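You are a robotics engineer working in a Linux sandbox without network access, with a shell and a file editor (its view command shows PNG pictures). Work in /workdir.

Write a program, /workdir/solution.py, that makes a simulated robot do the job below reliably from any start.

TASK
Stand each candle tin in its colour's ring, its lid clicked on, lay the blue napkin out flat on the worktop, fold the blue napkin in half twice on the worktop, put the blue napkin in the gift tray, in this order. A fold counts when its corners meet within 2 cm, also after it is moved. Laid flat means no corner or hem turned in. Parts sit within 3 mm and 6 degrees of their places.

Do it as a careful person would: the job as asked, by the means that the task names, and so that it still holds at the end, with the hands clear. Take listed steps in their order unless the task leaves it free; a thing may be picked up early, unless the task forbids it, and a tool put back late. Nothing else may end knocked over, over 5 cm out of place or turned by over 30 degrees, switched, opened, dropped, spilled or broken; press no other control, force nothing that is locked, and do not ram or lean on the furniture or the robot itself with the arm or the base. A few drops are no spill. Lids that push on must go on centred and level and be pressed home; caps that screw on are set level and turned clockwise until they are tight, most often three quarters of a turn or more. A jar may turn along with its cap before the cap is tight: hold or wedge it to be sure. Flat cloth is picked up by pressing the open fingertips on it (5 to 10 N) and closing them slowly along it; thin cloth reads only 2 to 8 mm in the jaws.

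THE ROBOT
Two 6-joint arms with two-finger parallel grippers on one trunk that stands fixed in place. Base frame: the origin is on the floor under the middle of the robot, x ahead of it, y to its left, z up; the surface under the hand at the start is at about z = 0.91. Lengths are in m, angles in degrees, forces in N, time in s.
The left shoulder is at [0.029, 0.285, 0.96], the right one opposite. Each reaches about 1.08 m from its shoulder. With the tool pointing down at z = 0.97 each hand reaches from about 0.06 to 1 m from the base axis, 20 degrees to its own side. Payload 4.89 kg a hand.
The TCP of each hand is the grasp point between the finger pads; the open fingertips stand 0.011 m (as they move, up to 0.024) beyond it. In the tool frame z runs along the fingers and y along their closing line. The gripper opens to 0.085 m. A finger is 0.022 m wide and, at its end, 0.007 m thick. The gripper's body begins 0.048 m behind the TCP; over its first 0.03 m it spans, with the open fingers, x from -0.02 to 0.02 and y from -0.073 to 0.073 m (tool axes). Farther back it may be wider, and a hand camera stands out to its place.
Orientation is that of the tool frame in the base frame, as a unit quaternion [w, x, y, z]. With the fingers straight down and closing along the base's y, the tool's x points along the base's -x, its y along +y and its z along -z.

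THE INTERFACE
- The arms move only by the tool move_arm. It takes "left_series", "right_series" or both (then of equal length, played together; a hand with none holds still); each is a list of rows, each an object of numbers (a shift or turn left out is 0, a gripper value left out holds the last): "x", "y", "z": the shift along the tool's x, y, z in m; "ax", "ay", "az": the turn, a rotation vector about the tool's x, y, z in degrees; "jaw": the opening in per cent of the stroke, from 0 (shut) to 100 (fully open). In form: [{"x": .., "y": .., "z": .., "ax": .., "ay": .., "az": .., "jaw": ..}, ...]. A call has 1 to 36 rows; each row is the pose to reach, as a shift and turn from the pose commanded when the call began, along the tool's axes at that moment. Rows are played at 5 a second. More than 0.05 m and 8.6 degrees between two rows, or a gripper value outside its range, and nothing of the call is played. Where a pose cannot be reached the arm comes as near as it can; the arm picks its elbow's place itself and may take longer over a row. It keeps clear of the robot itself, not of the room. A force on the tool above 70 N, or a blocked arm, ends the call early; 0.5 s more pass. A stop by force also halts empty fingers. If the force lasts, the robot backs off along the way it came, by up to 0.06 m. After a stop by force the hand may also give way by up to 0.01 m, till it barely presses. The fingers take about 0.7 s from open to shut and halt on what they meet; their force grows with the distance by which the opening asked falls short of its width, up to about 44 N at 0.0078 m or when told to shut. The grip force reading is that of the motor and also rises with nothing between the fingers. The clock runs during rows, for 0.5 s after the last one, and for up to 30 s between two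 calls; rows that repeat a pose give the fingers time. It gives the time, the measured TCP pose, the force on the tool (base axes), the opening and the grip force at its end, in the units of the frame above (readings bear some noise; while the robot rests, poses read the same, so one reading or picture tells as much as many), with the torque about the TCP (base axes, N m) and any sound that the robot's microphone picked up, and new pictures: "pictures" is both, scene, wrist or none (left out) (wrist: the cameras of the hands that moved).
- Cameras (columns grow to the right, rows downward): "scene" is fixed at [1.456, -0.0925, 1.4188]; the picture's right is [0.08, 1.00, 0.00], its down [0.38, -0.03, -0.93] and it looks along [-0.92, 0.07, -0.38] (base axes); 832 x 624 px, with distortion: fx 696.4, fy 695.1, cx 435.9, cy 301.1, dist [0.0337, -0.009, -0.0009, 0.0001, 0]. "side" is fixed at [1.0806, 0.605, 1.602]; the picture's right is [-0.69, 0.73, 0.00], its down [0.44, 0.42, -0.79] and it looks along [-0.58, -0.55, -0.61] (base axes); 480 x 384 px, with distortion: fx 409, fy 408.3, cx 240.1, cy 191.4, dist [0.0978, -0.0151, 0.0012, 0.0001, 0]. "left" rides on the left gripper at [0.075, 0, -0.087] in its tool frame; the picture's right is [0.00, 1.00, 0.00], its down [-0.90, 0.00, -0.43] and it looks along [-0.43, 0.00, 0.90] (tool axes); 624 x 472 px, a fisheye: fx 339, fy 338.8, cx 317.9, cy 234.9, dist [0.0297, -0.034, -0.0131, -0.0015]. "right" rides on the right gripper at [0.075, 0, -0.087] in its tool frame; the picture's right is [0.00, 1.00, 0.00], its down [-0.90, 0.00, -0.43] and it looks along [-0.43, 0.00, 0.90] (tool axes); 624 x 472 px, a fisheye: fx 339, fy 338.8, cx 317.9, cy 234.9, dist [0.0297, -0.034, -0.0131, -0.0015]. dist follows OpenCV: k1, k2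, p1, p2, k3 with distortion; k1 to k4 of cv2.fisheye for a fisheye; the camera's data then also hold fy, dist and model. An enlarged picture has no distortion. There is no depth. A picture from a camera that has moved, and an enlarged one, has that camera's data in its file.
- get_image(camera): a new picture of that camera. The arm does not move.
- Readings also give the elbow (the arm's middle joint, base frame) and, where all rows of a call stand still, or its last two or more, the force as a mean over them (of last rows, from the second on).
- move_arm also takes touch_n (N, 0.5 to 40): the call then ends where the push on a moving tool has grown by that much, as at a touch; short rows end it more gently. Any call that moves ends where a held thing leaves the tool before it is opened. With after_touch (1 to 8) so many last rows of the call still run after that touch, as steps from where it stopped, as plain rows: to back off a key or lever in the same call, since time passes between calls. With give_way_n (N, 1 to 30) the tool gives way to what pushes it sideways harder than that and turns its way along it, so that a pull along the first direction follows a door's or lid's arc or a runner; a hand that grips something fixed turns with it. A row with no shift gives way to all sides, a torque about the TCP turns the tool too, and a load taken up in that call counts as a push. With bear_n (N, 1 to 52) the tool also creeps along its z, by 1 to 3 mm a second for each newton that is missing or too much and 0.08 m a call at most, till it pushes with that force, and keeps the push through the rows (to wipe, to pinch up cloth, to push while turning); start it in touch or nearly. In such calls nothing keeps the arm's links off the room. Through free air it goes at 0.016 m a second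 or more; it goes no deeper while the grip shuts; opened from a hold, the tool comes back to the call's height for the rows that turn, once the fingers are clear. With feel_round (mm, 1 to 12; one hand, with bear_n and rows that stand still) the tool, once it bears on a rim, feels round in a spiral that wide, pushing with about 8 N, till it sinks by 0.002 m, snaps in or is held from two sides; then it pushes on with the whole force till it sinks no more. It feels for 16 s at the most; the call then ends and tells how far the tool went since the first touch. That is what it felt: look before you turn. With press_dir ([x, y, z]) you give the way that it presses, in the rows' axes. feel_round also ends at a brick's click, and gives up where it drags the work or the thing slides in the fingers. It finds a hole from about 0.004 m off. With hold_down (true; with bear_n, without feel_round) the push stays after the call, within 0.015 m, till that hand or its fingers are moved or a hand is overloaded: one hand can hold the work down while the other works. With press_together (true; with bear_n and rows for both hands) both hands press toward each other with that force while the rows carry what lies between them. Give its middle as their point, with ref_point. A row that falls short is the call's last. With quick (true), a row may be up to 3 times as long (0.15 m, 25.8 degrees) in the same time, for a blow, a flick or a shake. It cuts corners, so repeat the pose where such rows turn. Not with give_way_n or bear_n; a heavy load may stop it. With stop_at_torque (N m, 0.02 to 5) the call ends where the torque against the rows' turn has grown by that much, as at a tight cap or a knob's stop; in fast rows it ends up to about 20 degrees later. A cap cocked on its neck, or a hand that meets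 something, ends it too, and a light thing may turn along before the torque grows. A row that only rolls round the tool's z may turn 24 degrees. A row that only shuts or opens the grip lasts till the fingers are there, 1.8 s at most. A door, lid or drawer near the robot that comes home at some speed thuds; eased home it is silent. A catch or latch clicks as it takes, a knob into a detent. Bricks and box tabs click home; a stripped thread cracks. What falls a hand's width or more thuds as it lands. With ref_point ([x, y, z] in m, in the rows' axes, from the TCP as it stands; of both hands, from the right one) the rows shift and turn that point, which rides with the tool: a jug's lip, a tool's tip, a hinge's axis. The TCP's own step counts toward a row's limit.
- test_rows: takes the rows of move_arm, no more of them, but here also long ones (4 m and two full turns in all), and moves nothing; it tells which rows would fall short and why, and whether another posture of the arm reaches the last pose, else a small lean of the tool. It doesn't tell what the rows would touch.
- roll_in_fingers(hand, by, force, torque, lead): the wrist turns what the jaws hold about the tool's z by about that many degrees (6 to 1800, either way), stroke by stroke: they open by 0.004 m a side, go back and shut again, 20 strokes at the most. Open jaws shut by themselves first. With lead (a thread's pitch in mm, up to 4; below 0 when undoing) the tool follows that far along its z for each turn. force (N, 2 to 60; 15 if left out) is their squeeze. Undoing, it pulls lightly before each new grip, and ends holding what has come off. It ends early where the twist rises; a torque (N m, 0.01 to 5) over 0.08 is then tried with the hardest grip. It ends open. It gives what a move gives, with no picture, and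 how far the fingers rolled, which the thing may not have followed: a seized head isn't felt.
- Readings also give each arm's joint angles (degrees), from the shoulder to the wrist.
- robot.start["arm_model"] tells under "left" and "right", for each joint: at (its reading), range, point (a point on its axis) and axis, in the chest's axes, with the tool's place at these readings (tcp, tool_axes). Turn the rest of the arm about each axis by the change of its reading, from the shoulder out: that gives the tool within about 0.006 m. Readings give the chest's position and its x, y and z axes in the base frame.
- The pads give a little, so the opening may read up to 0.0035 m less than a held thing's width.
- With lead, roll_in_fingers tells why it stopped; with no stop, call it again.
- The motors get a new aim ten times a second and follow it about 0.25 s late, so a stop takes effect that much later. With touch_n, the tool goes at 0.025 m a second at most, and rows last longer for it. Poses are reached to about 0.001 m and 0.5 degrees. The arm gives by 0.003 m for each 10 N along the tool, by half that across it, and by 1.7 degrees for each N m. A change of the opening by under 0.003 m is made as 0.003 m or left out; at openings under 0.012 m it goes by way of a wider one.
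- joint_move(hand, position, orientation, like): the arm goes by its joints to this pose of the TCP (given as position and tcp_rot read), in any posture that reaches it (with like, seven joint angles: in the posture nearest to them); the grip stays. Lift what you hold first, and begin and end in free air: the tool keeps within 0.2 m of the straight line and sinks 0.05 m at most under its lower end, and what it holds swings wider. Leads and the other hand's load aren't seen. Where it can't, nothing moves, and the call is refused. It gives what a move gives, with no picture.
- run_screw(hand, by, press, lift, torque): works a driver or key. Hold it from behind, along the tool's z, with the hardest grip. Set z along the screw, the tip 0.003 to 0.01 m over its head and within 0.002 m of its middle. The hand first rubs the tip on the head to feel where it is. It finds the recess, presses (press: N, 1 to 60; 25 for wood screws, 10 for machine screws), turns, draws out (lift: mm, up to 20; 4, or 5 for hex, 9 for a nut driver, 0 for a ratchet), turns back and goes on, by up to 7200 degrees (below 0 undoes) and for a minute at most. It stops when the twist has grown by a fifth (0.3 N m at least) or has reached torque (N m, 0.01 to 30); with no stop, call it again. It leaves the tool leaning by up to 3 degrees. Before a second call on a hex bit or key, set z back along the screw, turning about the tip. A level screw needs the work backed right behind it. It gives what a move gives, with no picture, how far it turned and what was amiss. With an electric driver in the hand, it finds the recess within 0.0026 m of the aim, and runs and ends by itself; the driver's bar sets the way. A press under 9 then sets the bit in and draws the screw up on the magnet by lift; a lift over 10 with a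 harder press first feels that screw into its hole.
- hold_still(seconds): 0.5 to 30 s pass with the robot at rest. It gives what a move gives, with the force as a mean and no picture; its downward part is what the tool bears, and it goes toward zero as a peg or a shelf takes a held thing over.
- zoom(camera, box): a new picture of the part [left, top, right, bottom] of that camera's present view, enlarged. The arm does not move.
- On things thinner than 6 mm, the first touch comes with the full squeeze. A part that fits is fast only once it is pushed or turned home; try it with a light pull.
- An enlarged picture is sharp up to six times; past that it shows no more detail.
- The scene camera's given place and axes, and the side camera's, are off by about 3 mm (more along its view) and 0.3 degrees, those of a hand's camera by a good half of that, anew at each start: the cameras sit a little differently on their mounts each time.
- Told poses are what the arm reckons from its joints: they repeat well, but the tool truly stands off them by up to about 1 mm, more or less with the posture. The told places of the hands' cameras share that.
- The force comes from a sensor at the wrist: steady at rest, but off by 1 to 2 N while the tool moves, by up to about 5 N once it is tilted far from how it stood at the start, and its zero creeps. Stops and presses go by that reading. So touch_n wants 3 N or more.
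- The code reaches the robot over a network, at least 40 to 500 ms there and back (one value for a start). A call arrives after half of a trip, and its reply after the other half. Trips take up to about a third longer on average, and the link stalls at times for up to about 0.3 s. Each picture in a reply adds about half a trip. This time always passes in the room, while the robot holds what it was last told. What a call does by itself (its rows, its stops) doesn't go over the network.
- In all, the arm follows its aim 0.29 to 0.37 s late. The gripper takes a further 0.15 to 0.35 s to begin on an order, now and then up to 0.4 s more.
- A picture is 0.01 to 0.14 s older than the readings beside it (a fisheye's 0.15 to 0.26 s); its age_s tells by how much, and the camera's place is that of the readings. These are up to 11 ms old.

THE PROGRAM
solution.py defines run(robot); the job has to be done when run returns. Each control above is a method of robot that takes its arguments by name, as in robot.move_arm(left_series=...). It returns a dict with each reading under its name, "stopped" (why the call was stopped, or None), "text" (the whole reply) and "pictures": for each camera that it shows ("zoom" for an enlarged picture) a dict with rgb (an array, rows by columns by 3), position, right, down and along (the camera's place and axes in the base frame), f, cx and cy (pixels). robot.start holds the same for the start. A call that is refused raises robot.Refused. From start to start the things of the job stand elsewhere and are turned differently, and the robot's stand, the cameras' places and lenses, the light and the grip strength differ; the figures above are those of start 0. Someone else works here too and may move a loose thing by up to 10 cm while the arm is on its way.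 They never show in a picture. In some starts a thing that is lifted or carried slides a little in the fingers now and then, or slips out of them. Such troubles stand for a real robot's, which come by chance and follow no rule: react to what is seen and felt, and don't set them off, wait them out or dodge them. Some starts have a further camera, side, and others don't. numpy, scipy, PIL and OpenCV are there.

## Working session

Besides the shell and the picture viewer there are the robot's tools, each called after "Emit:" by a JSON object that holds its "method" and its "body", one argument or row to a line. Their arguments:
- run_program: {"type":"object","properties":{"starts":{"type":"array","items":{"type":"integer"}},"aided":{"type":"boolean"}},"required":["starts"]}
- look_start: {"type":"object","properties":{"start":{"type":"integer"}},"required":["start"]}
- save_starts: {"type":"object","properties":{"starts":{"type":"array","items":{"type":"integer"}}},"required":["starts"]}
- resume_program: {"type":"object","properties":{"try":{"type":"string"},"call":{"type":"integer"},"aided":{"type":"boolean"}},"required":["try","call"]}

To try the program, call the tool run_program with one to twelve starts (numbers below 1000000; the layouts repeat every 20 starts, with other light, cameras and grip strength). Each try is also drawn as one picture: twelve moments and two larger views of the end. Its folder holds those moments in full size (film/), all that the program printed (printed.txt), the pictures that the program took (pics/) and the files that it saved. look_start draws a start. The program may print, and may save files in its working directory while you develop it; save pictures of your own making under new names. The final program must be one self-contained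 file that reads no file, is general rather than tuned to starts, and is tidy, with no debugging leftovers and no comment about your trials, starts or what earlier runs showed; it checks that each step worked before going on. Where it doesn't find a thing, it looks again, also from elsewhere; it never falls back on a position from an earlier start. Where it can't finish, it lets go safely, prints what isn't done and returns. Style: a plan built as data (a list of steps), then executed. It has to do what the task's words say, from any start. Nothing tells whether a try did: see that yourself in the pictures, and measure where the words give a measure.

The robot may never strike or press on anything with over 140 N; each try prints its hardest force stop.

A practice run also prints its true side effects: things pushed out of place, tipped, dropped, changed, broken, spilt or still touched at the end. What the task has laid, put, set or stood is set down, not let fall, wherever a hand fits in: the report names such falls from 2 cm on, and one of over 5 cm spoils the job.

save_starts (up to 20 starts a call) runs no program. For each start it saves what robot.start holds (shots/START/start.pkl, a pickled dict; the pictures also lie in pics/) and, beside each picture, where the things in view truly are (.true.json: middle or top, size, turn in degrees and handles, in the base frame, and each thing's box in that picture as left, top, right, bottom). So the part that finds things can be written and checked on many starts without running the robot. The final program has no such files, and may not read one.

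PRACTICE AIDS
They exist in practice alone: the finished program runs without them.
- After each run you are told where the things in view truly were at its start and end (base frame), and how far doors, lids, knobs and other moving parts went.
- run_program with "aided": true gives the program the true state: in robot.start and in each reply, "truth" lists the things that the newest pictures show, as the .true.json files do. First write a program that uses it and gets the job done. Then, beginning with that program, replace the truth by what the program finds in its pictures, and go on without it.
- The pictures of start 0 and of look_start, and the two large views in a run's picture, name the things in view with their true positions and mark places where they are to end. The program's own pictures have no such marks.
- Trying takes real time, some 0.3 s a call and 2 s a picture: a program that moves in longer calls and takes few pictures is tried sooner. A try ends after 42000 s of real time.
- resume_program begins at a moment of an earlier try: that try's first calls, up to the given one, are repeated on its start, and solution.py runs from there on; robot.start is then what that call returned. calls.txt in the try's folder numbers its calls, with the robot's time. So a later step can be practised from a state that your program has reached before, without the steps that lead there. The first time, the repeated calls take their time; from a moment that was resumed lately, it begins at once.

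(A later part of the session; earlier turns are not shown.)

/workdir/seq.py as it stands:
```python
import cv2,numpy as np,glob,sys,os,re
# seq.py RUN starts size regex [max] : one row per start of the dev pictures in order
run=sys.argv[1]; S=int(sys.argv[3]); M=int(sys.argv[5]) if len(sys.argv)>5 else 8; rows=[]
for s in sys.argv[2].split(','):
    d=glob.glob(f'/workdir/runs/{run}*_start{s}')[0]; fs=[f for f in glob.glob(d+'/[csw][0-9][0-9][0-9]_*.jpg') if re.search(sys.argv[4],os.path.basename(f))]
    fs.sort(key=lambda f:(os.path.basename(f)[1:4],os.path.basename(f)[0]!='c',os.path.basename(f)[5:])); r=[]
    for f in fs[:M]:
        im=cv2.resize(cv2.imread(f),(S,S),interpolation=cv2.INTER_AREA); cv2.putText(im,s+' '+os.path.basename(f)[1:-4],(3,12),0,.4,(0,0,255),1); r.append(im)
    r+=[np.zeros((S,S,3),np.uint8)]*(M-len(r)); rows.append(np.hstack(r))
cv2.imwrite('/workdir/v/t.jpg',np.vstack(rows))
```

Emit:
{"method": "run_program", "body": {
  "starts": [100,102,103,105,107,108,109,111,113,119],
  "aided": true
}}

```text
start 100: the program ran to its end; ended at 174 s after 70 calls; force stops 0; side effects: none; picture: runs/014_start100/film.png
truly, at the start (base frame, m): candle tin middle [0.529, -0.453, 0.927], turned -87.0 degrees; candle tin middle [0.504, -0.334, 0.927], turned 94.0 degrees; candle tin middle [0.674, -0.12, 0.927], turned -10.0 degrees; candle tin middle [0.695, -0.254, 0.927], turned 95.0 degrees; tin lid middle [0.529, -0.182, 0.916], turned -97.0 degrees; tin lid middle [0.582, -0.378, 0.916], turned -171.0 degrees; tin lid middle [0.614, -0.256, 0.916], turned -177.0 degrees; tin lid middle [0.674, -0.405, 0.916], turned 171.0 degrees; blue napkin middle [0.613, 0.075, 0.928], its own corners [[0.638, 0.116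, 0.911], [0.683, 0.031, 0.911], [0.551, -0.025, 0.911], [0.522, 0.183, 0.911]], 30% lying open; worktop top [0.85, 0.12, 0.91], turned -90.0 degrees; gift tray top [0.605, 0.364, 0.914], turned -90.0 degrees; gift tray middle [0.605, 0.44, 0.922], turned -90.0 degrees
truly, at the end (base frame, m): candle tin middle [0.529, -0.453, 0.927], turned -87.0 degrees; candle tin middle [0.504, -0.334, 0.927], turned 94.0 degrees; candle tin middle [0.674, -0.12, 0.927], turned -10.0 degrees; candle tin middle [0.695, -0.254, 0.927], turned 95.0 degrees; tin lid middle [0.529, -0.182, 0.916], turned -97.0 degrees; tin lid middle [0.582, -0.378, 0.916], turned -171.0 degrees; tin lid middle [0.614, -0.256, 0.916], turned -177.0 degrees; tin lid middle [0.674, -0.405, 0.916], turned 171.0 degrees; blue napkin middle [0.679, 0.055, 0.914], its own corners [[0.743, -0.015, 0.911], [0.75, 0.004, 0.912], [0.755, -0.004, 0.924], [0.74, -0.013, 0.911]], 25% lying open; worktop top [0.85, 0.12, 0.91], turned -90.0 degrees; gift tray top [0.605, 0.364, 0.914], turned -90.0 degrees; scallop shell middle [0.776, 0.316, 0.919], turned -134.0 degrees; whelk shell middle [0.835, 0.325, 0.926], turned 69.0 degrees; whelk shell middle [0.761, 0.372, 0.923], turned 64.0 degrees; cockle shell middle [0.889, 0.309, 0.921], turned -98.0 degrees; cockle shell middle [0.821, 0.378, 0.922], turned -137.0 degrees
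truly, parts that move: kitchen scale tare button slides from 0 (shut) to 2 (open) mm: -0 at the start, -0 to -0 on the way, -0 at the end; top linen drawer unit drawer slides from 0 (shut) to 475 (open) mm: -0 at the start, -0 to -0 on the way, -0 at the end
169 trouble with "the napkin folded twice": the corners do not meet
173 NOT DONE: the napkin laid out flat
173 NOT DONE: the napkin folded once
173 NOT DONE: the napkin folded twice
173 NOT DONE: the napkin put in the tray

start 102: the program ran to its end; ended at 161 s after 70 calls; force stops 0; side effects: none; picture: runs/014_start102/film.png
truly, at the start (base frame, m): candle tin middle [0.471, -0.304, 0.927], turned -1.0 degrees; candle tin middle [0.487, -0.404, 0.927], turned -79.0 degrees; candle tin middle [0.596, -0.226, 0.927], turned 100.0 degrees; candle tin middle [0.63, -0.377, 0.927], turned 138.0 degrees; tin lid middle [0.523, -0.505, 0.916], turned -105.0 degrees; tin lid middle [0.462, -0.605, 0.916], turned -31.0 degrees; tin lid middle [0.629, -0.483, 0.916], turned 169.0 degrees; tin lid middle [0.615, -0.58, 0.916], turned -132.0 degrees; blue napkin middle [0.568, -0.054, 0.927], its own corners [[0.59, -0.032, 0.911], [0.615, -0.126, 0.911], [0.52, -0.135, 0.911], [0.504, 0.062, 0.911]], 30% lying open; worktop top [0.8, 0.02, 0.91], turned -90.0 degrees; gift tray top [0.555, 0.264, 0.914], turned -90.0 degrees; gift tray middle [0.555, 0.34, 0.922], turned -90.0 degrees; scallop shell middle [0.726, 0.216, 0.919], turned -134.0 degrees; whelk shell middle [0.711, 0.272, 0.923], turned 64.0 degrees; whelk shell middle [0.785, 0.225, 0.926], turned 69.0 degrees; cockle shell middle [0.71, 0.322, 0.921], turned -74.0 degrees
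truly, at the end (base frame, m): candle tin middle [0.471, -0.304, 0.927], turned -1.0 degrees; candle tin middle [0.487, -0.404, 0.927], turned -79.0 degrees; candle tin middle [0.596, -0.226, 0.927], turned 100.0 degrees; candle tin middle [0.63, -0.377, 0.927], turned 138.0 degrees; tin lid middle [0.523, -0.505, 0.916], turned -105.0 degrees; tin lid middle [0.462, -0.605, 0.916], turned -31.0 degrees; tin lid middle [0.629, -0.483, 0.916], turned 169.0 degrees; tin lid middle [0.615, -0.58, 0.916], turned -132.0 degrees; blue napkin middle [0.629, -0.06, 0.915], its own corners [[0.717, -0.013, 0.916], [0.688, 0.01, 0.922], [0.692, 0.008, 0.914], [0.694, -0.021, 0.915]], 27% lying open; worktop top [0.8, 0.02, 0.91], turned -90.0 degrees; gift tray top [0.555, 0.264, 0.914], turned -90.0 degrees; scallop shell middle [0.726, 0.216, 0.919], turned -134.0 degrees; tea towel middle [0.79, -0.425, 0.913], its own corners [[0.676, -0.592, 0.911], [0.681, -0.59, 0.913], [0.68, -0.584, 0.914], [0.68, -0.579, 0.916]], 27% lying open; whelk shell middle [0.785, 0.225, 0.926], turned 69.0 degrees; cockle shell middle [0.839, 0.209, 0.921], turned -98.0 degrees; whelk shell middle [0.711, 0.272, 0.923], turned 64.0 degrees
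truly, parts that move: kitchen scale tare button slides from 0 (shut) to 2 (open) mm: -0 at the start, -0 to -0 on the way, -0 at the end; top linen drawer unit drawer slides from 0 (shut) to 475 (open) mm: -0 at the start, -0 to -0 on the way, -0 at the end
157 trouble with "the napkin folded twice": the corners do not meet
161 NOT DONE: the napkin laid out flat
161 NOT DONE: the napkin folded once
161 NOT DONE: the napkin folded twice
161 NOT DONE: the napkin put in the tray

start 103: the program ran to its end; ended at 158 s after 70 calls; force stops 0; side effects: none; picture: runs/014_start103/film.png
truly, at the start (base frame, m): candle tin middle [0.619, -0.154, 0.927], turned -116.0 degrees; candle tin middle [0.581, -0.239, 0.927], turned 129.0 degrees; candle tin middle [0.707, -0.15, 0.927], turned 179.0 degrees; candle tin middle [0.711, -0.231, 0.927], turned 145.0 degrees; tin lid middle [0.567, -0.336, 0.916], turned -94.0 degrees; tin lid middle [0.599, -0.452, 0.916], turned 166.0 degrees; tin lid middle [0.72, -0.352, 0.916], turned -64.0 degrees; tin lid middle [0.726, -0.453, 0.916], turned 92.0 degrees; blue napkin middle [0.674, 0.081, 0.924], its own corners [[0.713, 0.114, 0.911], [0.737, 0.02, 0.911], [0.607, 0.001, 0.911], [0.626, 0.218, 0.911]], 31% lying open; worktop top [0.9, 0.17, 0.91], turned -90.0 degrees; gift tray top [0.655, 0.414, 0.914], turned -90.0 degrees; gift tray middle [0.655, 0.49, 0.922], turned -90.0 degrees
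truly, at the end (base frame, m): candle tin middle [0.619, -0.154, 0.927], turned -116.0 degrees; candle tin middle [0.581, -0.239, 0.927], turned 129.0 degrees; candle tin middle [0.707, -0.15, 0.927], turned 179.0 degrees; candle tin middle [0.711, -0.231, 0.927], turned 145.0 degrees; tin lid middle [0.567, -0.336, 0.916], turned -94.0 degrees; tin lid middle [0.599, -0.452, 0.916], turned 166.0 degrees; tin lid middle [0.72, -0.352, 0.916], turned -64.0 degrees; tin lid middle [0.726, -0.453, 0.916], turned 92.0 degrees; blue napkin middle [0.735, 0.064, 0.913], its own corners [[0.795, -0.007, 0.911], [0.809, -0.006, 0.911], [0.814, 0.002, 0.911], [0.792, -0.002, 0.911]], 26% lying open; worktop top [0.9, 0.17, 0.91], turned -90.0 degrees; gift tray top [0.655, 0.414, 0.914], turned -90.0 degrees; scallop shell middle [0.826, 0.366, 0.919], turned -134.0 degrees; whelk shell middle [0.885, 0.375, 0.926], turned 69.0 degrees; cockle shell middle [0.939, 0.359, 0.921], turned -98.0 degrees; whelk shell middle [0.81, 0.422, 0.923], turned 64.0 degrees; cream candle middle [1.11, 0.187, 0.956], turned -90.0 degrees
truly, parts that move: kitchen scale tare button slides from 0 (shut) to 2 (open) mm: -0 at the start, -0 to -0 on the way, -0 at the end; top linen drawer unit drawer slides from 0 (shut) to 475 (open) mm: -0 at the start, -0 to -0 on the way, -0 at the end
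155 trouble with "the napkin folded twice": the corners do not meet
158 NOT DONE: the napkin laid out flat
158 NOT DONE: the napkin folded once
158 NOT DONE: the napkin folded twice
158 NOT DONE: the napkin put in the tray

start 105: the program ran to its end; ended at 137 s after 58 calls; force stops 0; side effects: none; picture: runs/014_start105/film.png
truly, at the start (base frame, m): candle tin middle [0.603, -0.361, 0.927], turned 167.0 degrees; candle tin middle [0.597, -0.454, 0.927], turned 135.0 degrees; candle tin middle [0.757, -0.227, 0.927], turned -35.0 degrees; candle tin middle [0.709, -0.373, 0.927], turned 35.0 degrees; tin lid middle [0.682, -0.494, 0.916], turned 12.0 degrees; tin lid middle [0.631, -0.595, 0.916], turned 29.0 degrees; tin lid middle [0.765, -0.457, 0.916], turned -172.0 degrees; tin lid middle [0.764, -0.583, 0.916], turned -133.0 degrees; blue napkin middle [0.721, -0.024, 0.924], its own corners [[0.763, 0.006, 0.911], [0.793, -0.084, 0.911], [0.615, -0.101, 0.911], [0.669, 0.106, 0.911]], 33% lying open; worktop top [0.95, 0.02, 0.91], turned -90.0 degrees; gift tray top [0.705, 0.264, 0.914], turned -90.0 degrees; gift tray middle [0.705, 0.34, 0.922], turned -90.0 degrees
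truly, at the end (base frame, m): candle tin middle [0.603, -0.361, 0.927], turned 167.0 degrees; candle tin middle [0.597, -0.454, 0.927], turned 135.0 degrees; candle tin middle [0.757, -0.227, 0.927], turned -35.0 degrees; candle tin middle [0.709, -0.373, 0.927], turned 35.0 degrees; tin lid middle [0.682, -0.494, 0.916], turned 12.0 degrees; tin lid middle [0.631, -0.595, 0.916], turned 29.0 degrees; tin lid middle [0.765, -0.457, 0.916], turned -172.0 degrees; tin lid middle [0.764, -0.583, 0.916], turned -133.0 degrees; blue napkin middle [0.695, -0.06, 0.911], its own corners [[0.544, 0.012, 0.914], [0.835, 0.012, 0.913], [0.846, 0.008, 0.913], [0.552, 0.011, 0.913]], 53% lying open; worktop top [0.95, 0.02, 0.91], turned -90.0 degrees; gift tray top [0.705, 0.264, 0.914], turned -90.0 degrees
truly, parts that move: kitchen scale tare button slides from 0 (shut) to 2 (open) mm: -0 at the start, -0 to -0 on the way, -0 at the end; top linen drawer unit drawer slides from 0 (shut) to 475 (open) mm: -0 at the start, -0 to -0 on the way, -0 at the end
134 trouble with "the napkin folded twice": its end does not stand over the edge
137 NOT DONE: the napkin laid out flat
137 NOT DONE: the napkin folded once
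137 NOT DONE: the napkin folded twice
137 NOT DONE: the napkin put in the tray

start 107: the program ran to its end; ended at 204 s after 83 calls; force stops 0; side effects: none; picture: runs/014_start107/film.png
truly, at the start (base frame, m): candle tin middle [0.502, -0.166, 0.927], turned 44.0 degrees; candle tin middle [0.541, -0.283, 0.927], turned 179.0 degrees; candle tin middle [0.683, -0.153, 0.927], turned -151.0 degrees; candle tin middle [0.665, -0.25, 0.927], turned -171.0 degrees; tin lid middle [0.535, -0.359, 0.916], turned -86.0 degrees; tin lid middle [0.51, -0.497, 0.916], turned -85.0 degrees; tin lid middle [0.68, -0.368, 0.916], turned -55.0 degrees; tin lid middle [0.588, -0.487, 0.916], turned -79.0 degrees; blue napkin middle [0.624, 0.022, 0.924], its own corners [[0.65, 0.06, 0.911], [0.703, -0.018, 0.911], [0.595, -0.08, 0.911], [0.525, 0.096, 0.911]], 33% lying open; worktop top [0.85, 0.12, 0.91], turned -90.0 degrees; gift tray top [0.605, 0.364, 0.914], turned -90.0 degrees; gift tray middle [0.605, 0.44, 0.922], turned -90.0 degrees; scallop shell middle [0.776, 0.316, 0.919], turned -134.0 degrees; whelk shell middle [0.761, 0.372, 0.923], turned 64.0 degrees; whelk shell middle [0.835, 0.325, 0.926], turned 69.0 degrees; cockle shell middle [0.76, 0.422, 0.921], turned -74.0 degrees
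truly, at the end (base frame, m): candle tin middle [0.502, -0.166, 0.927], turned 44.0 degrees; candle tin middle [0.541, -0.283, 0.927], turned 179.0 degrees; candle tin middle [0.683, -0.153, 0.927], turned -151.0 degrees; candle tin middle [0.665, -0.25, 0.927], turned -171.0 degrees; tin lid middle [0.535, -0.359, 0.916], turned -86.0 degrees; tin lid middle [0.51, -0.497, 0.916], turned -85.0 degrees; tin lid middle [0.68, -0.368, 0.916], turned -55.0 degrees; tin lid middle [0.588, -0.487, 0.916], turned -79.0 degrees; blue napkin middle [0.605, 0.353, 0.918], its own corners [[0.542, 0.277, 0.917], [0.543, 0.277, 0.918], [0.522, 0.302, 0.916], [0.544, 0.276, 0.916]], 27% lying open; worktop top [0.85, 0.12, 0.91], turned -90.0 degrees; gift tray top [0.605, 0.364, 0.914], turned -90.0 degrees; gift tray middle [0.605, 0.44, 0.922], turned -90.0 degrees; whelk shell middle [0.761, 0.372, 0.923], turned 64.0 degrees; cockle shell middle [0.76, 0.422, 0.921], turned -74.0 degrees; scallop shell middle [0.776, 0.316, 0.919], turned -134.0 degrees; scallop shell middle [0.768, 0.488, 0.92], turned -86.0 degrees
truly, parts that move: kitchen scale tare button slides from 0 (shut) to 2 (open) mm: -0 at the start, -0 to -0 on the way, -0 at the end; top linen drawer unit drawer slides from 0 (shut) to 475 (open) mm: -0 at the start, -0 to -0 on the way, -0 at the end

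start 108: the program ran to its end; ended at 173 s after 83 calls; force stops 0; side effects: none; picture: runs/014_start108/film.png
truly, at the start (base frame, m): candle tin middle [0.753, -0.185, 0.927], turned -71.0 degrees; candle tin middle [0.662, -0.31, 0.927], turned -109.0 degrees; candle tin middle [0.726, -0.451, 0.927], turned 125.0 degrees; candle tin middle [0.758, -0.3, 0.927], turned 8.0 degrees; tin lid middle [0.628, -0.183, 0.916], turned -115.0 degrees; tin lid middle [0.602, -0.531, 0.916], turned -3.0 degrees; tin lid middle [0.629, -0.426, 0.916], turned 156.0 degrees; tin lid middle [0.716, -0.548, 0.916], turned 172.0 degrees; blue napkin middle [0.727, 0.007, 0.928], its own corners [[0.766, 0.037, 0.911], [0.792, -0.05, 0.911], [0.629, -0.049, 0.911], [0.708, 0.143, 0.911]], 31% lying open; worktop top [0.95, 0.07, 0.91], turned -90.0 degrees; gift tray top [0.705, 0.314, 0.914], turned -90.0 degrees; top linen drawer unit drawer middle [0.792, -0.305, 0.776], slid to -0.0 (shut 0.0, open 0.475); tea towel middle [0.94, -0.375, 0.913], its own corners [[0.826, -0.542, 0.911], [0.831, -0.54, 0.913], [0.83, -0.534, 0.914], [0.83, -0.529, 0.916]], 27% lying open
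truly, at the end (base frame, m): candle tin middle [0.753, -0.185, 0.927], turned -71.0 degrees; candle tin middle [0.662, -0.31, 0.927], turned -109.0 degrees; candle tin middle [0.726, -0.451, 0.927], turned 125.0 degrees; candle tin middle [0.758, -0.3, 0.927], turned 8.0 degrees; tin lid middle [0.628, -0.183, 0.916], turned -115.0 degrees; tin lid middle [0.602, -0.531, 0.916], turned -3.0 degrees; tin lid middle [0.629, -0.426, 0.916], turned 156.0 degrees; tin lid middle [0.716, -0.548, 0.916], turned 172.0 degrees; blue napkin middle [0.695, 0.307, 0.919], its own corners [[0.615, 0.265, 0.916], [0.613, 0.24, 0.916], [0.615, 0.253, 0.917], [0.622, 0.249, 0.916]], 26% lying open; worktop top [0.95, 0.07, 0.91], turned -90.0 degrees; gift tray top [0.705, 0.314, 0.914], turned -90.0 degrees; gift tray middle [0.705, 0.39, 0.922], turned -90.0 degrees; whelk shell middle [0.861, 0.322, 0.923], turned 64.0 degrees; cockle shell middle [0.86, 0.372, 0.921], turned -74.0 degrees; scallop shell middle [0.876, 0.266, 0.919], turned -134.0 degrees; scallop shell middle [0.868, 0.438, 0.92], turned -86.0 degrees
truly, parts that move: top linen drawer unit drawer slides from 0 (shut) to 475 (open) mm: -0 at the start, -0 to -0 on the way, -0 at the end; second linen drawer unit drawer slides from 0 (shut) to 475 (open) mm: 0 at the start, 0 to 0 on the way, 0 at the end; right glassware cupboard door turns from 0 (shut) to 94 (open) degrees: 0 at the start, 0 to 0 on the way, 0 at the end; kitchen scale tare button slides from 0 (shut) to 2 (open) mm: -0 at the start, -0 to -0 on the way, -0 at the end

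start 109: the program ran to its end; ended at 204 s after 83 calls; force stops 0; side effects: none; picture: runs/014_start109/film.png
truly, at the start (base frame, m): candle tin middle [0.682, -0.409, 0.927], turned 85.0 degrees; candle tin middle [0.539, -0.246, 0.927], turned 98.0 degrees; candle tin middle [0.638, -0.218, 0.927], turned -27.0 degrees; candle tin middle [0.647, -0.332, 0.927], turned 77.0 degrees; tin lid middle [0.511, -0.439, 0.916], turned -95.0 degrees; tin lid middle [0.531, -0.543, 0.916], turned -24.0 degrees; tin lid middle [0.522, -0.337, 0.916], turned 34.0 degrees; tin lid middle [0.67, -0.499, 0.916], turned -166.0 degrees; blue napkin middle [0.621, -0.003, 0.927], its own corners [[0.664, 0.032, 0.911], [0.684, -0.045, 0.911], [0.535, -0.08, 0.911], [0.592, 0.128, 0.911]], 32% lying open; worktop top [0.85, 0.07, 0.91], turned -90.0 degrees; gift tray top [0.605, 0.314, 0.914], turned -90.0 degrees; scallop shell middle [0.776, 0.266, 0.919], turned -134.0 degrees; gift tray middle [0.605, 0.39, 0.922], turned -90.0 degrees; whelk shell middle [0.761, 0.322, 0.923], turned 64.0 degrees; whelk shell middle [0.835, 0.275, 0.926], turned 69.0 degrees; cockle shell middle [0.76, 0.372, 0.921], turned -74.0 degrees
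truly, at the end (base frame, m): candle tin middle [0.682, -0.409, 0.927], turned 85.0 degrees; candle tin middle [0.539, -0.246, 0.927], turned 98.0 degrees; candle tin middle [0.638, -0.218, 0.927], turned -27.0 degrees; candle tin middle [0.647, -0.332, 0.927], turned 77.0 degrees; tin lid middle [0.511, -0.439, 0.916], turned -95.0 degrees; tin lid middle [0.531, -0.543, 0.916], turned -24.0 degrees; tin lid middle [0.522, -0.337, 0.916], turned 34.0 degrees; tin lid middle [0.67, -0.499, 0.916], turned -166.0 degrees; blue napkin middle [0.6, 0.311, 0.919], its own corners [[0.529, 0.244, 0.917], [0.523, 0.248, 0.916], [0.516, 0.267, 0.916], [0.534, 0.243, 0.916]], 27% lying open; worktop top [0.85, 0.07, 0.91], turned -90.0 degrees; gift tray top [0.605, 0.314, 0.914], turned -90.0 degrees; gift tray middle [0.605, 0.39, 0.922], turned -90.0 degrees; whelk shell middle [0.761, 0.322, 0.923], turned 64.0 degrees; cockle shell middle [0.76, 0.372, 0.921], turned -74.0 degrees; scallop shell middle [0.776, 0.266, 0.919], turned -134.0 degrees; scallop shell middle [0.768, 0.438, 0.92], turned -86.0 degrees
truly, parts that move: kitchen scale tare button slides from 0 (shut) to 2 (open) mm: -0 at the start, -0 to -0 on the way, -0 at the end; top linen drawer unit drawer slides from 0 (shut) to 475 (open) mm: -0 at the start, -0 to -0 on the way, -0 at the end

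start 111: the program ran to its end; ended at 209 s after 81 calls; force stops 0; side effects: none; picture: runs/014_start111/film.png
truly, at the start (base frame, m): candle tin middle [0.468, -0.319, 0.927], turned 105.0 degrees; candle tin middle [0.428, -0.458, 0.927], turned 81.0 degrees; candle tin middle [0.65, -0.268, 0.927], turned -97.0 degrees; candle tin middle [0.585, -0.436, 0.927], turned 41.0 degrees; tin lid middle [0.422, -0.549, 0.916], turned -92.0 degrees; tin lid middle [0.459, -0.627, 0.916], turned -83.0 degrees; tin lid middle [0.575, -0.546, 0.916], turned -88.0 degrees; tin lid middle [0.578, -0.624, 0.916], turned 165.0 degrees; blue napkin middle [0.518, -0.104, 0.927], its own corners [[0.544, -0.044, 0.911], [0.589, -0.129, 0.911], [0.486, -0.196, 0.911], [0.417, 0.0, 0.911]], 35% lying open; worktop top [0.75, -0.03, 0.91], turned -90.0 degrees; gift tray top [0.505, 0.214, 0.914], turned -90.0 degrees; scallop shell middle [0.676, 0.166, 0.919], turned -134.0 degrees; gift tray middle [0.505, 0.29, 0.922], turned -90.0 degrees; whelk shell middle [0.66, 0.222, 0.923], turned 64.0 degrees; whelk shell middle [0.735, 0.175, 0.926], turned 69.0 degrees; cockle shell middle [0.66, 0.272, 0.921], turned -74.0 degrees
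truly, at the end (base frame, m): candle tin middle [0.468, -0.319, 0.927], turned 105.0 degrees; candle tin middle [0.428, -0.458, 0.927], turned 81.0 degrees; candle tin middle [0.65, -0.268, 0.927], turned -97.0 degrees; candle tin middle [0.585, -0.436, 0.927], turned 41.0 degrees; tin lid middle [0.422, -0.549, 0.916], turned -92.0 degrees; tin lid middle [0.459, -0.627, 0.916], turned -83.0 degrees; tin lid middle [0.575, -0.546, 0.916], turned -88.0 degrees; tin lid middle [0.578, -0.624, 0.916], turned 165.0 degrees; blue napkin middle [0.58, -0.058, 0.914], its own corners [[0.663, 0.003, 0.911], [0.634, 0.014, 0.911], [0.641, 0.01, 0.912], [0.646, 0.008, 0.913]], 26% lying open; worktop top [0.75, -0.03, 0.91], turned -90.0 degrees; gift tray top [0.505, 0.214, 0.914], turned -90.0 degrees; scallop shell middle [0.676, 0.166, 0.919], turned -134.0 degrees; tea towel middle [0.74, -0.475, 0.913], its own corners [[0.626, -0.642, 0.911], [0.631, -0.64, 0.913], [0.63, -0.633, 0.914], [0.63, -0.629, 0.916]], 27% lying open; whelk shell middle [0.735, 0.175, 0.926], turned 69.0 degrees; whelk shell middle [0.66, 0.222, 0.923], turned 64.0 degrees; cockle shell middle [0.789, 0.159, 0.921], turned -98.0 degrees
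truly, parts that move: kitchen scale tare button slides from 0 (shut) to 2 (open) mm: -0 at the start, -0 to -0 on the way, -0 at the end; top linen drawer unit drawer slides from 0 (shut) to 475 (open) mm: -0 at the start, -0 to -0 on the way, -0 at the end
68 trouble with "the napkin laid out flat": the fingers did not take the cloth
205 trouble with "the napkin folded twice": the corners do not meet
209 NOT DONE: the napkin laid out flat
209 NOT DONE: the napkin folded once
209 NOT DONE: the napkin folded twice
209 NOT DONE: the napkin put in the tray

start 113: the program ran to its end; ended at 190 s after 83 calls; force stops 0; side effects: none; picture: runs/014_start113/film.png
truly, at the start (base frame, m): candle tin middle [0.532, -0.223, 0.927], turned -34.0 degrees; candle tin middle [0.53, -0.393, 0.927], turned -121.0 degrees; candle tin middle [0.678, -0.313, 0.927], turned -17.0 degrees; candle tin middle [0.616, -0.407, 0.927], turned 96.0 degrees; tin lid middle [0.532, -0.476, 0.916], turned -83.0 degrees; tin lid middle [0.545, -0.552, 0.916], turned -89.0 degrees; tin lid middle [0.66, -0.495, 0.916], turned -85.0 degrees; tin lid middle [0.661, -0.585, 0.916], turned -75.0 degrees; blue napkin middle [0.601, -0.052, 0.928], its own corners [[0.647, -0.01, 0.911], [0.673, -0.11, 0.911], [0.554, -0.129, 0.911], [0.525, 0.077, 0.911]], 32% lying open; worktop top [0.85, 0.02, 0.91], turned -90.0 degrees; gift tray top [0.605, 0.264, 0.914], turned -90.0 degrees; gift tray middle [0.605, 0.34, 0.922], turned -90.0 degrees; scallop shell middle [0.776, 0.216, 0.919], turned -134.0 degrees; whelk shell middle [0.76, 0.272, 0.923], turned 64.0 degrees; top linen drawer unit drawer middle [0.692, -0.355, 0.776], slid to -0.0 (shut 0.0, open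 0.475)
truly, at the end (base frame, m): candle tin middle [0.532, -0.223, 0.927], turned -34.0 degrees; candle tin middle [0.53, -0.393, 0.927], turned -121.0 degrees; candle tin middle [0.678, -0.313, 0.927], turned -17.0 degrees; candle tin middle [0.616, -0.407, 0.927], turned 96.0 degrees; tin lid middle [0.532, -0.476, 0.916], turned -83.0 degrees; tin lid middle [0.545, -0.552, 0.916], turned -89.0 degrees; tin lid middle [0.66, -0.495, 0.916], turned -85.0 degrees; tin lid middle [0.661, -0.585, 0.916], turned -75.0 degrees; blue napkin middle [0.598, -0.064, 0.912], its own corners [[0.451, -0.019, 0.91], [0.745, -0.035, 0.911], [0.747, 0.006, 0.911], [0.452, 0.008, 0.92]], 51% lying open; worktop top [0.85, 0.02, 0.91], turned -90.0 degrees; gift tray top [0.605, 0.264, 0.914], turned -90.0 degrees; tea towel middle [0.84, -0.425, 0.913], its own corners [[0.726, -0.592, 0.911], [0.731, -0.59, 0.913], [0.73, -0.583, 0.914], [0.73, -0.579, 0.916]], 27% lying open; top linen drawer unit drawer middle [0.692, -0.355, 0.776], slid to -0.0 (shut 0.0, open 0.475)
truly, parts that move: top linen drawer unit drawer slides from 0 (shut) to 475 (open) mm: -0 at the start, -0 to -0 on the way, -0 at the end; kitchen scale tare button slides from 0 (shut) to 2 (open) mm: -0 at the start, -0 to -0 on the way, -0 at the end
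94 trouble with "the napkin laid out flat": it does not lie flat yet
186 trouble with "the napkin folded twice": its end does not stand over the edge
190 NOT DONE: the napkin laid out flat
190 NOT DONE: the napkin folded once
190 NOT DONE: the napkin folded twice
190 NOT DONE: the napkin put in the tray

start 119: the program ran to its end; ended at 146 s after 58 calls; force stops 0; side effects: none; picture: runs/014_start119/film.png
truly, at the start (base frame, m): candle tin middle [0.569, -0.309, 0.927], turned -178.0 degrees; candle tin middle [0.541, -0.434, 0.927], turned -96.0 degrees; candle tin middle [0.724, -0.304, 0.927], turned -64.0 degrees; candle tin middle [0.717, -0.416, 0.927], turned 18.0 degrees; tin lid middle [0.568, -0.537, 0.916], turned 83.0 degrees; tin lid middle [0.583, -0.625, 0.916], turned -85.0 degrees; tin lid middle [0.673, -0.508, 0.916], turned -71.0 degrees; tin lid middle [0.709, -0.614, 0.916], turned 73.0 degrees; blue napkin middle [0.697, -0.095, 0.927], its own corners [[0.728, -0.058, 0.911], [0.755, -0.146, 0.911], [0.646, -0.198, 0.911], [0.58, -0.008, 0.911]], 30% lying open; worktop top [0.9, -0.03, 0.91], turned -90.0 degrees; gift tray top [0.655, 0.214, 0.914], turned -90.0 degrees
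truly, at the end (base frame, m): candle tin middle [0.569, -0.309, 0.927], turned -178.0 degrees; candle tin middle [0.541, -0.434, 0.927], turned -96.0 degrees; candle tin middle [0.724, -0.304, 0.927], turned -64.0 degrees; candle tin middle [0.717, -0.416, 0.927], turned 18.0 degrees; tin lid middle [0.568, -0.537, 0.916], turned 83.0 degrees; tin lid middle [0.583, -0.625, 0.916], turned -85.0 degrees; tin lid middle [0.673, -0.508, 0.916], turned -71.0 degrees; tin lid middle [0.709, -0.614, 0.916], turned 73.0 degrees; blue napkin middle [0.642, -0.06, 0.911], its own corners [[0.492, 0.011, 0.912], [0.783, 0.011, 0.921], [0.79, 0.01, 0.915], [0.499, 0.008, 0.911]], 52% lying open; worktop top [0.9, -0.03, 0.91], turned -90.0 degrees; gift tray top [0.655, 0.214, 0.914], turned -90.0 degrees; scallop shell middle [0.826, 0.166, 0.919], turned -134.0 degrees; top linen drawer unit drawer middle [0.742, -0.405, 0.776], slid to -0.0 (shut 0.0, open 0.475)
truly, parts that move: kitchen scale tare button slides from 0 (shut) to 2 (open) mm: -0 at the start, -0 to -0 on the way, -0 at the end; top linen drawer unit drawer slides from 0 (shut) to 475 (open) mm: -0 at the start, -0 to -0 on the way, -0 at the end
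143 trouble with "the napkin folded twice": its end does not stand over the edge
146 NOT DONE: the napkin laid out flat
146 NOT DONE: the napkin folded once
146 NOT DONE: the napkin folded twice
146 NOT DONE: the napkin put in the tray
```

```bash
cd /workdir && for s in 100 102 103 105 107 108 109 111 113 119; do echo == $s $(tail -1 runs/014_start$s/log.txt) $(grep -o "edge [0-9.]\{5\}" runs/014_start$s/log.txt); awk '/done: the napkin laid out flat/{f=1} f' runs/014_start$s/log.txt | grep "CLOTH\|TRUE\|depth\|last lean\|in bed\|half" | sed 's/^[0-9]* *//; s/  */ /g' | cut -c1-200; done
```

```text
== 100 173 {'w': 0.034, 'lean': 40} edge 0.461
half 0.13535191795034598
CLOTH q12 ['fold_once'] sides [140 285 143 289] bulge 5 area 0.483 turn -0 white 2 [[446, 136], [446, -4], [731, -10], [735, 133]]
TRUE [[739, -11, 916], [451, -11, 914], [445, -8, 905], [736, -9, 915]] open 0.51 top 0.919 d [ 4 11 285 288 291 294]
depth 0.0116153170733698 [0.45038616 0.06593556] [0.74034918 0.06130427]
last lean 20
CLOTH q13 ['fold_again'] sides [149 140 126 139] bulge 8 area 0.235 turn 0 white 0 [[619, 132], [617, -17], [757, -6], [757, 120]]
TRUE [[743, -15, 911], [750, 4, 912], [755, -4, 924], [740, -13, 911]] open 0.25 top 0.934 d [ 4 15 20 20 21 22]
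== 102 161 {'w': 0.034, 'lean': 20}
half 0.13501616028647961
CLOTH q12 ['fold_once'] sides [144 292 139 286] bulge 5 area 0.486 turn 0 white 0 [[402, 8], [400, -136], [692, -136], [688, 3]]
TRUE [[394, 12, 909], [685, 7, 925], [689, 6, 915], [401, 7, 909]] open 0.52 top 0.925 d [ 9 11 284 288 291 295]
depth 0.01097309920987661 [ 0.40002732 -0.06395553] [ 0.69001616 -0.0665 ]
last lean 30
CLOTH q13 ['fold_again'] sides [149 137 137 129] bulge 22 area 0.232 turn 0 white 2 [[559, 10], [563, -139], [699, -127], [688, 10]]
TRUE [[717, -13, 916], [688, 10, 922], [692, 8, 914], [694, -21, 915]] open 0.27 top 0.945 d [ 9 24 29 32 33 37]
== 103 158 {'w': 0.034, 'lean': 20} edge 0.510
half 0.13473015090202609
CLOTH q12 ['fold_once'] sides [143 279 140 291] bulge 6 area 0.473 turn -0 white 2 [[494, 135], [502, -8], [781, -9], [785, 131]]
TRUE [[790, -11, 916], [501, -12, 913], [494, -5, 907], [787, -6, 914]] open 0.49 top 0.924 d [ 6 12 286 289 293 296]
depth 0.012260832507160157 [0.49973969 0.06348142] [0.7897273 0.06080008]
last lean 10
CLOTH q13 ['fold_again'] sides [148 128 134 148] bulge 10 area 0.241 turn 0 white 0 [[665, 141], [677, -7], [805, -3], [813, 131]]
TRUE [[795, -7, 911], [809, -6, 911], [814, 2, 911], [792, -2, 911]] open 0.26 top 0.926 d [ 6 9 14 17 21 22]
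== 105 137 {'w': 0.034, 'lean': 40} edge 0.559
half 0.1349082880553476
CLOTH q12 ['fold_once'] sides [144 291 141 294] bulge 6 area 0.488 turn -0 white 0 [[551, 8], [553, -136], [844, -139], [845, 2]]
TRUE [[544, 12, 914], [835, 12, 913], [846, 8, 913], [552, 11, 913]] open 0.53 top 0.922 d [ 8 12 283 291 294 302]
depth 0.006561090704520071 [ 0.55443962 -0.06423732] [ 0.84440829 -0.0685 ]
== 107 203 {'w': 0.034, 'lean': 40} edge 0.461
half 0.13362205923809709
CLOTH q12 ['fold_once'] sides [141 284 142 285] bulge 4 area 0.477 turn 0 white 2 [[447, 134], [448, -7], [732, -10], [732, 132]]
TRUE [[738, -11, 918], [450, -12, 911], [445, -10, 906], [738, -8, 917]] open 0.53 top 0.918 d [ 3 7 288 288 293 293]
depth 0.01336776769905004 [0.44863272 0.06348704] [0.73862206 0.061 ]
last lean 20
CLOTH q13 ['fold_again'] sides [149 138 137 140] bulge 4 area 0.240 turn -1 white 0 [[604, 139], [599, -10], [737, -7], [744, 130]]
TRUE [[738, -12, 911], [740, -10, 912], [739, -10, 913], [737, -9, 911]] open 0.27 top 0.925 d [1 3 3 3 3 3]
CLOTH q15 ['put_in_tray'] sides [156 145 136 138] bulge 20 area 0.267 turn 0 white 1 [[537, 433], [543, 277], [687, 292], [675, 427]]
TRUE [[542, 277, 917], [543, 277, 918], [522, 302, 916], [544, 276, 916]] open 0.27 top 0.937 d [ 1 2 2 32 33 34]
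in bed [ 0.001 -0.011]
== 108 173 {'w': 0.034, 'lean': 20} edge 0.558
half 0.13379386146914934
CLOTH q12 ['fold_once'] sides [144 281 142 291] bulge 6 area 0.479 turn 0 white 2 [[543, 134], [548, -10], [829, -9], [834, 133]]
TRUE [[837, -11, 915], [547, -13, 913], [545, -8, 908], [836, -6, 913]] open 0.53 top 0.922 d [ 5 7 289 290 291 292]
depth 0.011710375568648658 [0.54828963 0.06199748] [0.83828953 0.06175367]
last lean 0
CLOTH q13 ['fold_again'] sides [146 147 141 149] bulge 4 area 0.258 turn -1 white 0 [[711, 138], [706, -8], [853, -11], [860, 130]]
TRUE [[836, -13, 911], [857, -13, 911], [858, 2, 912], [834, -8, 911]] open 0.28 top 0.926 d [ 5 15 21 24 26 27]
CLOTH q15 ['put_in_tray'] sides [147 142 148 144] bulge 8 area 0.257 turn -9 white 1 [[640, 385], [614, 240], [754, 217], [782, 362]]
TRUE [[615, 265, 916], [613, 240, 916], [615, 253, 917], [622, 249, 916]] open 0.26 top 0.94 d [ 8 12 13 13 17 25]
in bed [-0.008 -0.012]
== 109 203 {'w': 0.034, 'lean': 20} edge 0.458
half 0.13421730947937954
CLOTH q12 ['fold_once'] sides [144 285 141 292] bulge 5 area 0.483 turn -0 white 2 [[440, 136], [443, -8], [728, -11], [732, 130]]
TRUE [[737, -12, 914], [447, -10, 922], [442, -1, 920], [733, -8, 913]] open 0.51 top 0.924 d [ 6 10 286 290 291 295]
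depth 0.011750338656704861 [0.44725115 0.06391201] [0.73721449 0.0593015 ]
last lean 20
CLOTH q13 ['fold_again'] sides [151 135 136 138] bulge 7 area 0.240 turn -2 white 0 [[610, 138], [603, -13], [738, -11], [747, 125]]
TRUE [[737, -12, 911], [743, -11, 912], [743, -3, 913], [732, -8, 911]] open 0.26 top 0.926 d [ 6 6 8 11 11 12]
CLOTH q15 ['put_in_tray'] sides [144 156 132 145] bulge 12 area 0.266 turn -6 white 1 [[540, 391], [522, 248], [678, 239], [684, 371]]
TRUE [[529, 244, 917], [523, 248, 916], [516, 267, 916], [534, 243, 916]] open 0.27 top 0.939 d [ 5 7 12 20 26 30]
in bed [-0.002 -0.002]
== 111 209 {'w': 0.034, 'lean': 40} edge 0.361
half 0.13284209409376685
CLOTH q13 ['fold_once'] sides [144 286 143 282] bulge 8 area 0.480 turn 0 white 2 [[350, 7], [355, -137], [641, -134], [632, 9]]
TRUE [[342, 10, 911], [630, 11, 922], [639, 5, 919], [350, 7, 911]] open 0.53 top 0.922 d [ 9 11 280 288 289 297]
depth 0.008657372711328944 [ 0.35334307 -0.06498989] [ 0.64332827 -0.06206031]
last lean 40
CLOTH q14 ['fold_again'] sides [152 135 125 150] bulge 12 area 0.231 turn 4 white 0 [[505, 11], [518, -140], [652, -124], [655, 1]]
TRUE [[663, 3, 911], [634, 14, 911], [641, 10, 912], [646, 8, 913]] open 0.26 top 0.929 d [ 5 8 14 18 23 31]
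== 113 190 {'w': 0.034, 'lean': 20} edge 0.459
half 0.13732422765371868
CLOTH q15 ['fold_once'] sides [142 290 139 288] bulge 7 area 0.495 turn -1 white 0 [[457, 7], [452, -135], [742, -136], [745, 3]]
TRUE [[451, -19, 910], [745, -35, 911], [747, 6, 911], [452, 8, 920]] open 0.51 top 0.928 d [ 29 41 294 295 296 297]
depth 0.006163555934345578 [ 0.45383671 -0.06380942] [ 0.74382423 -0.0665 ]
== 119 146 {'w': 0.034, 'lean': 40} edge 0.509
half 0.13404821331071523
CLOTH q12 ['fold_once'] sides [140 286 139 287] bulge 6 area 0.471 turn 0 white 2 [[501, 7], [502, -133], [788, -134], [788, 5]]
TRUE [[492, 11, 912], [783, 11, 921], [790, 10, 915], [499, 8, 911]] open 0.52 top 0.921 d [ 8 9 284 291 291 298]
depth 0.005948077102486765 [ 0.505052 -0.06301791] [ 0.79504821 -0.0645 ]
```

```bash
cd /workdir && python3 seq.py 014 100,102,103,107,108,109,111 200 'fold_once|3open|4shut|fold_again|7turned|8in|put_in' 7
```

```text
(no output)
```

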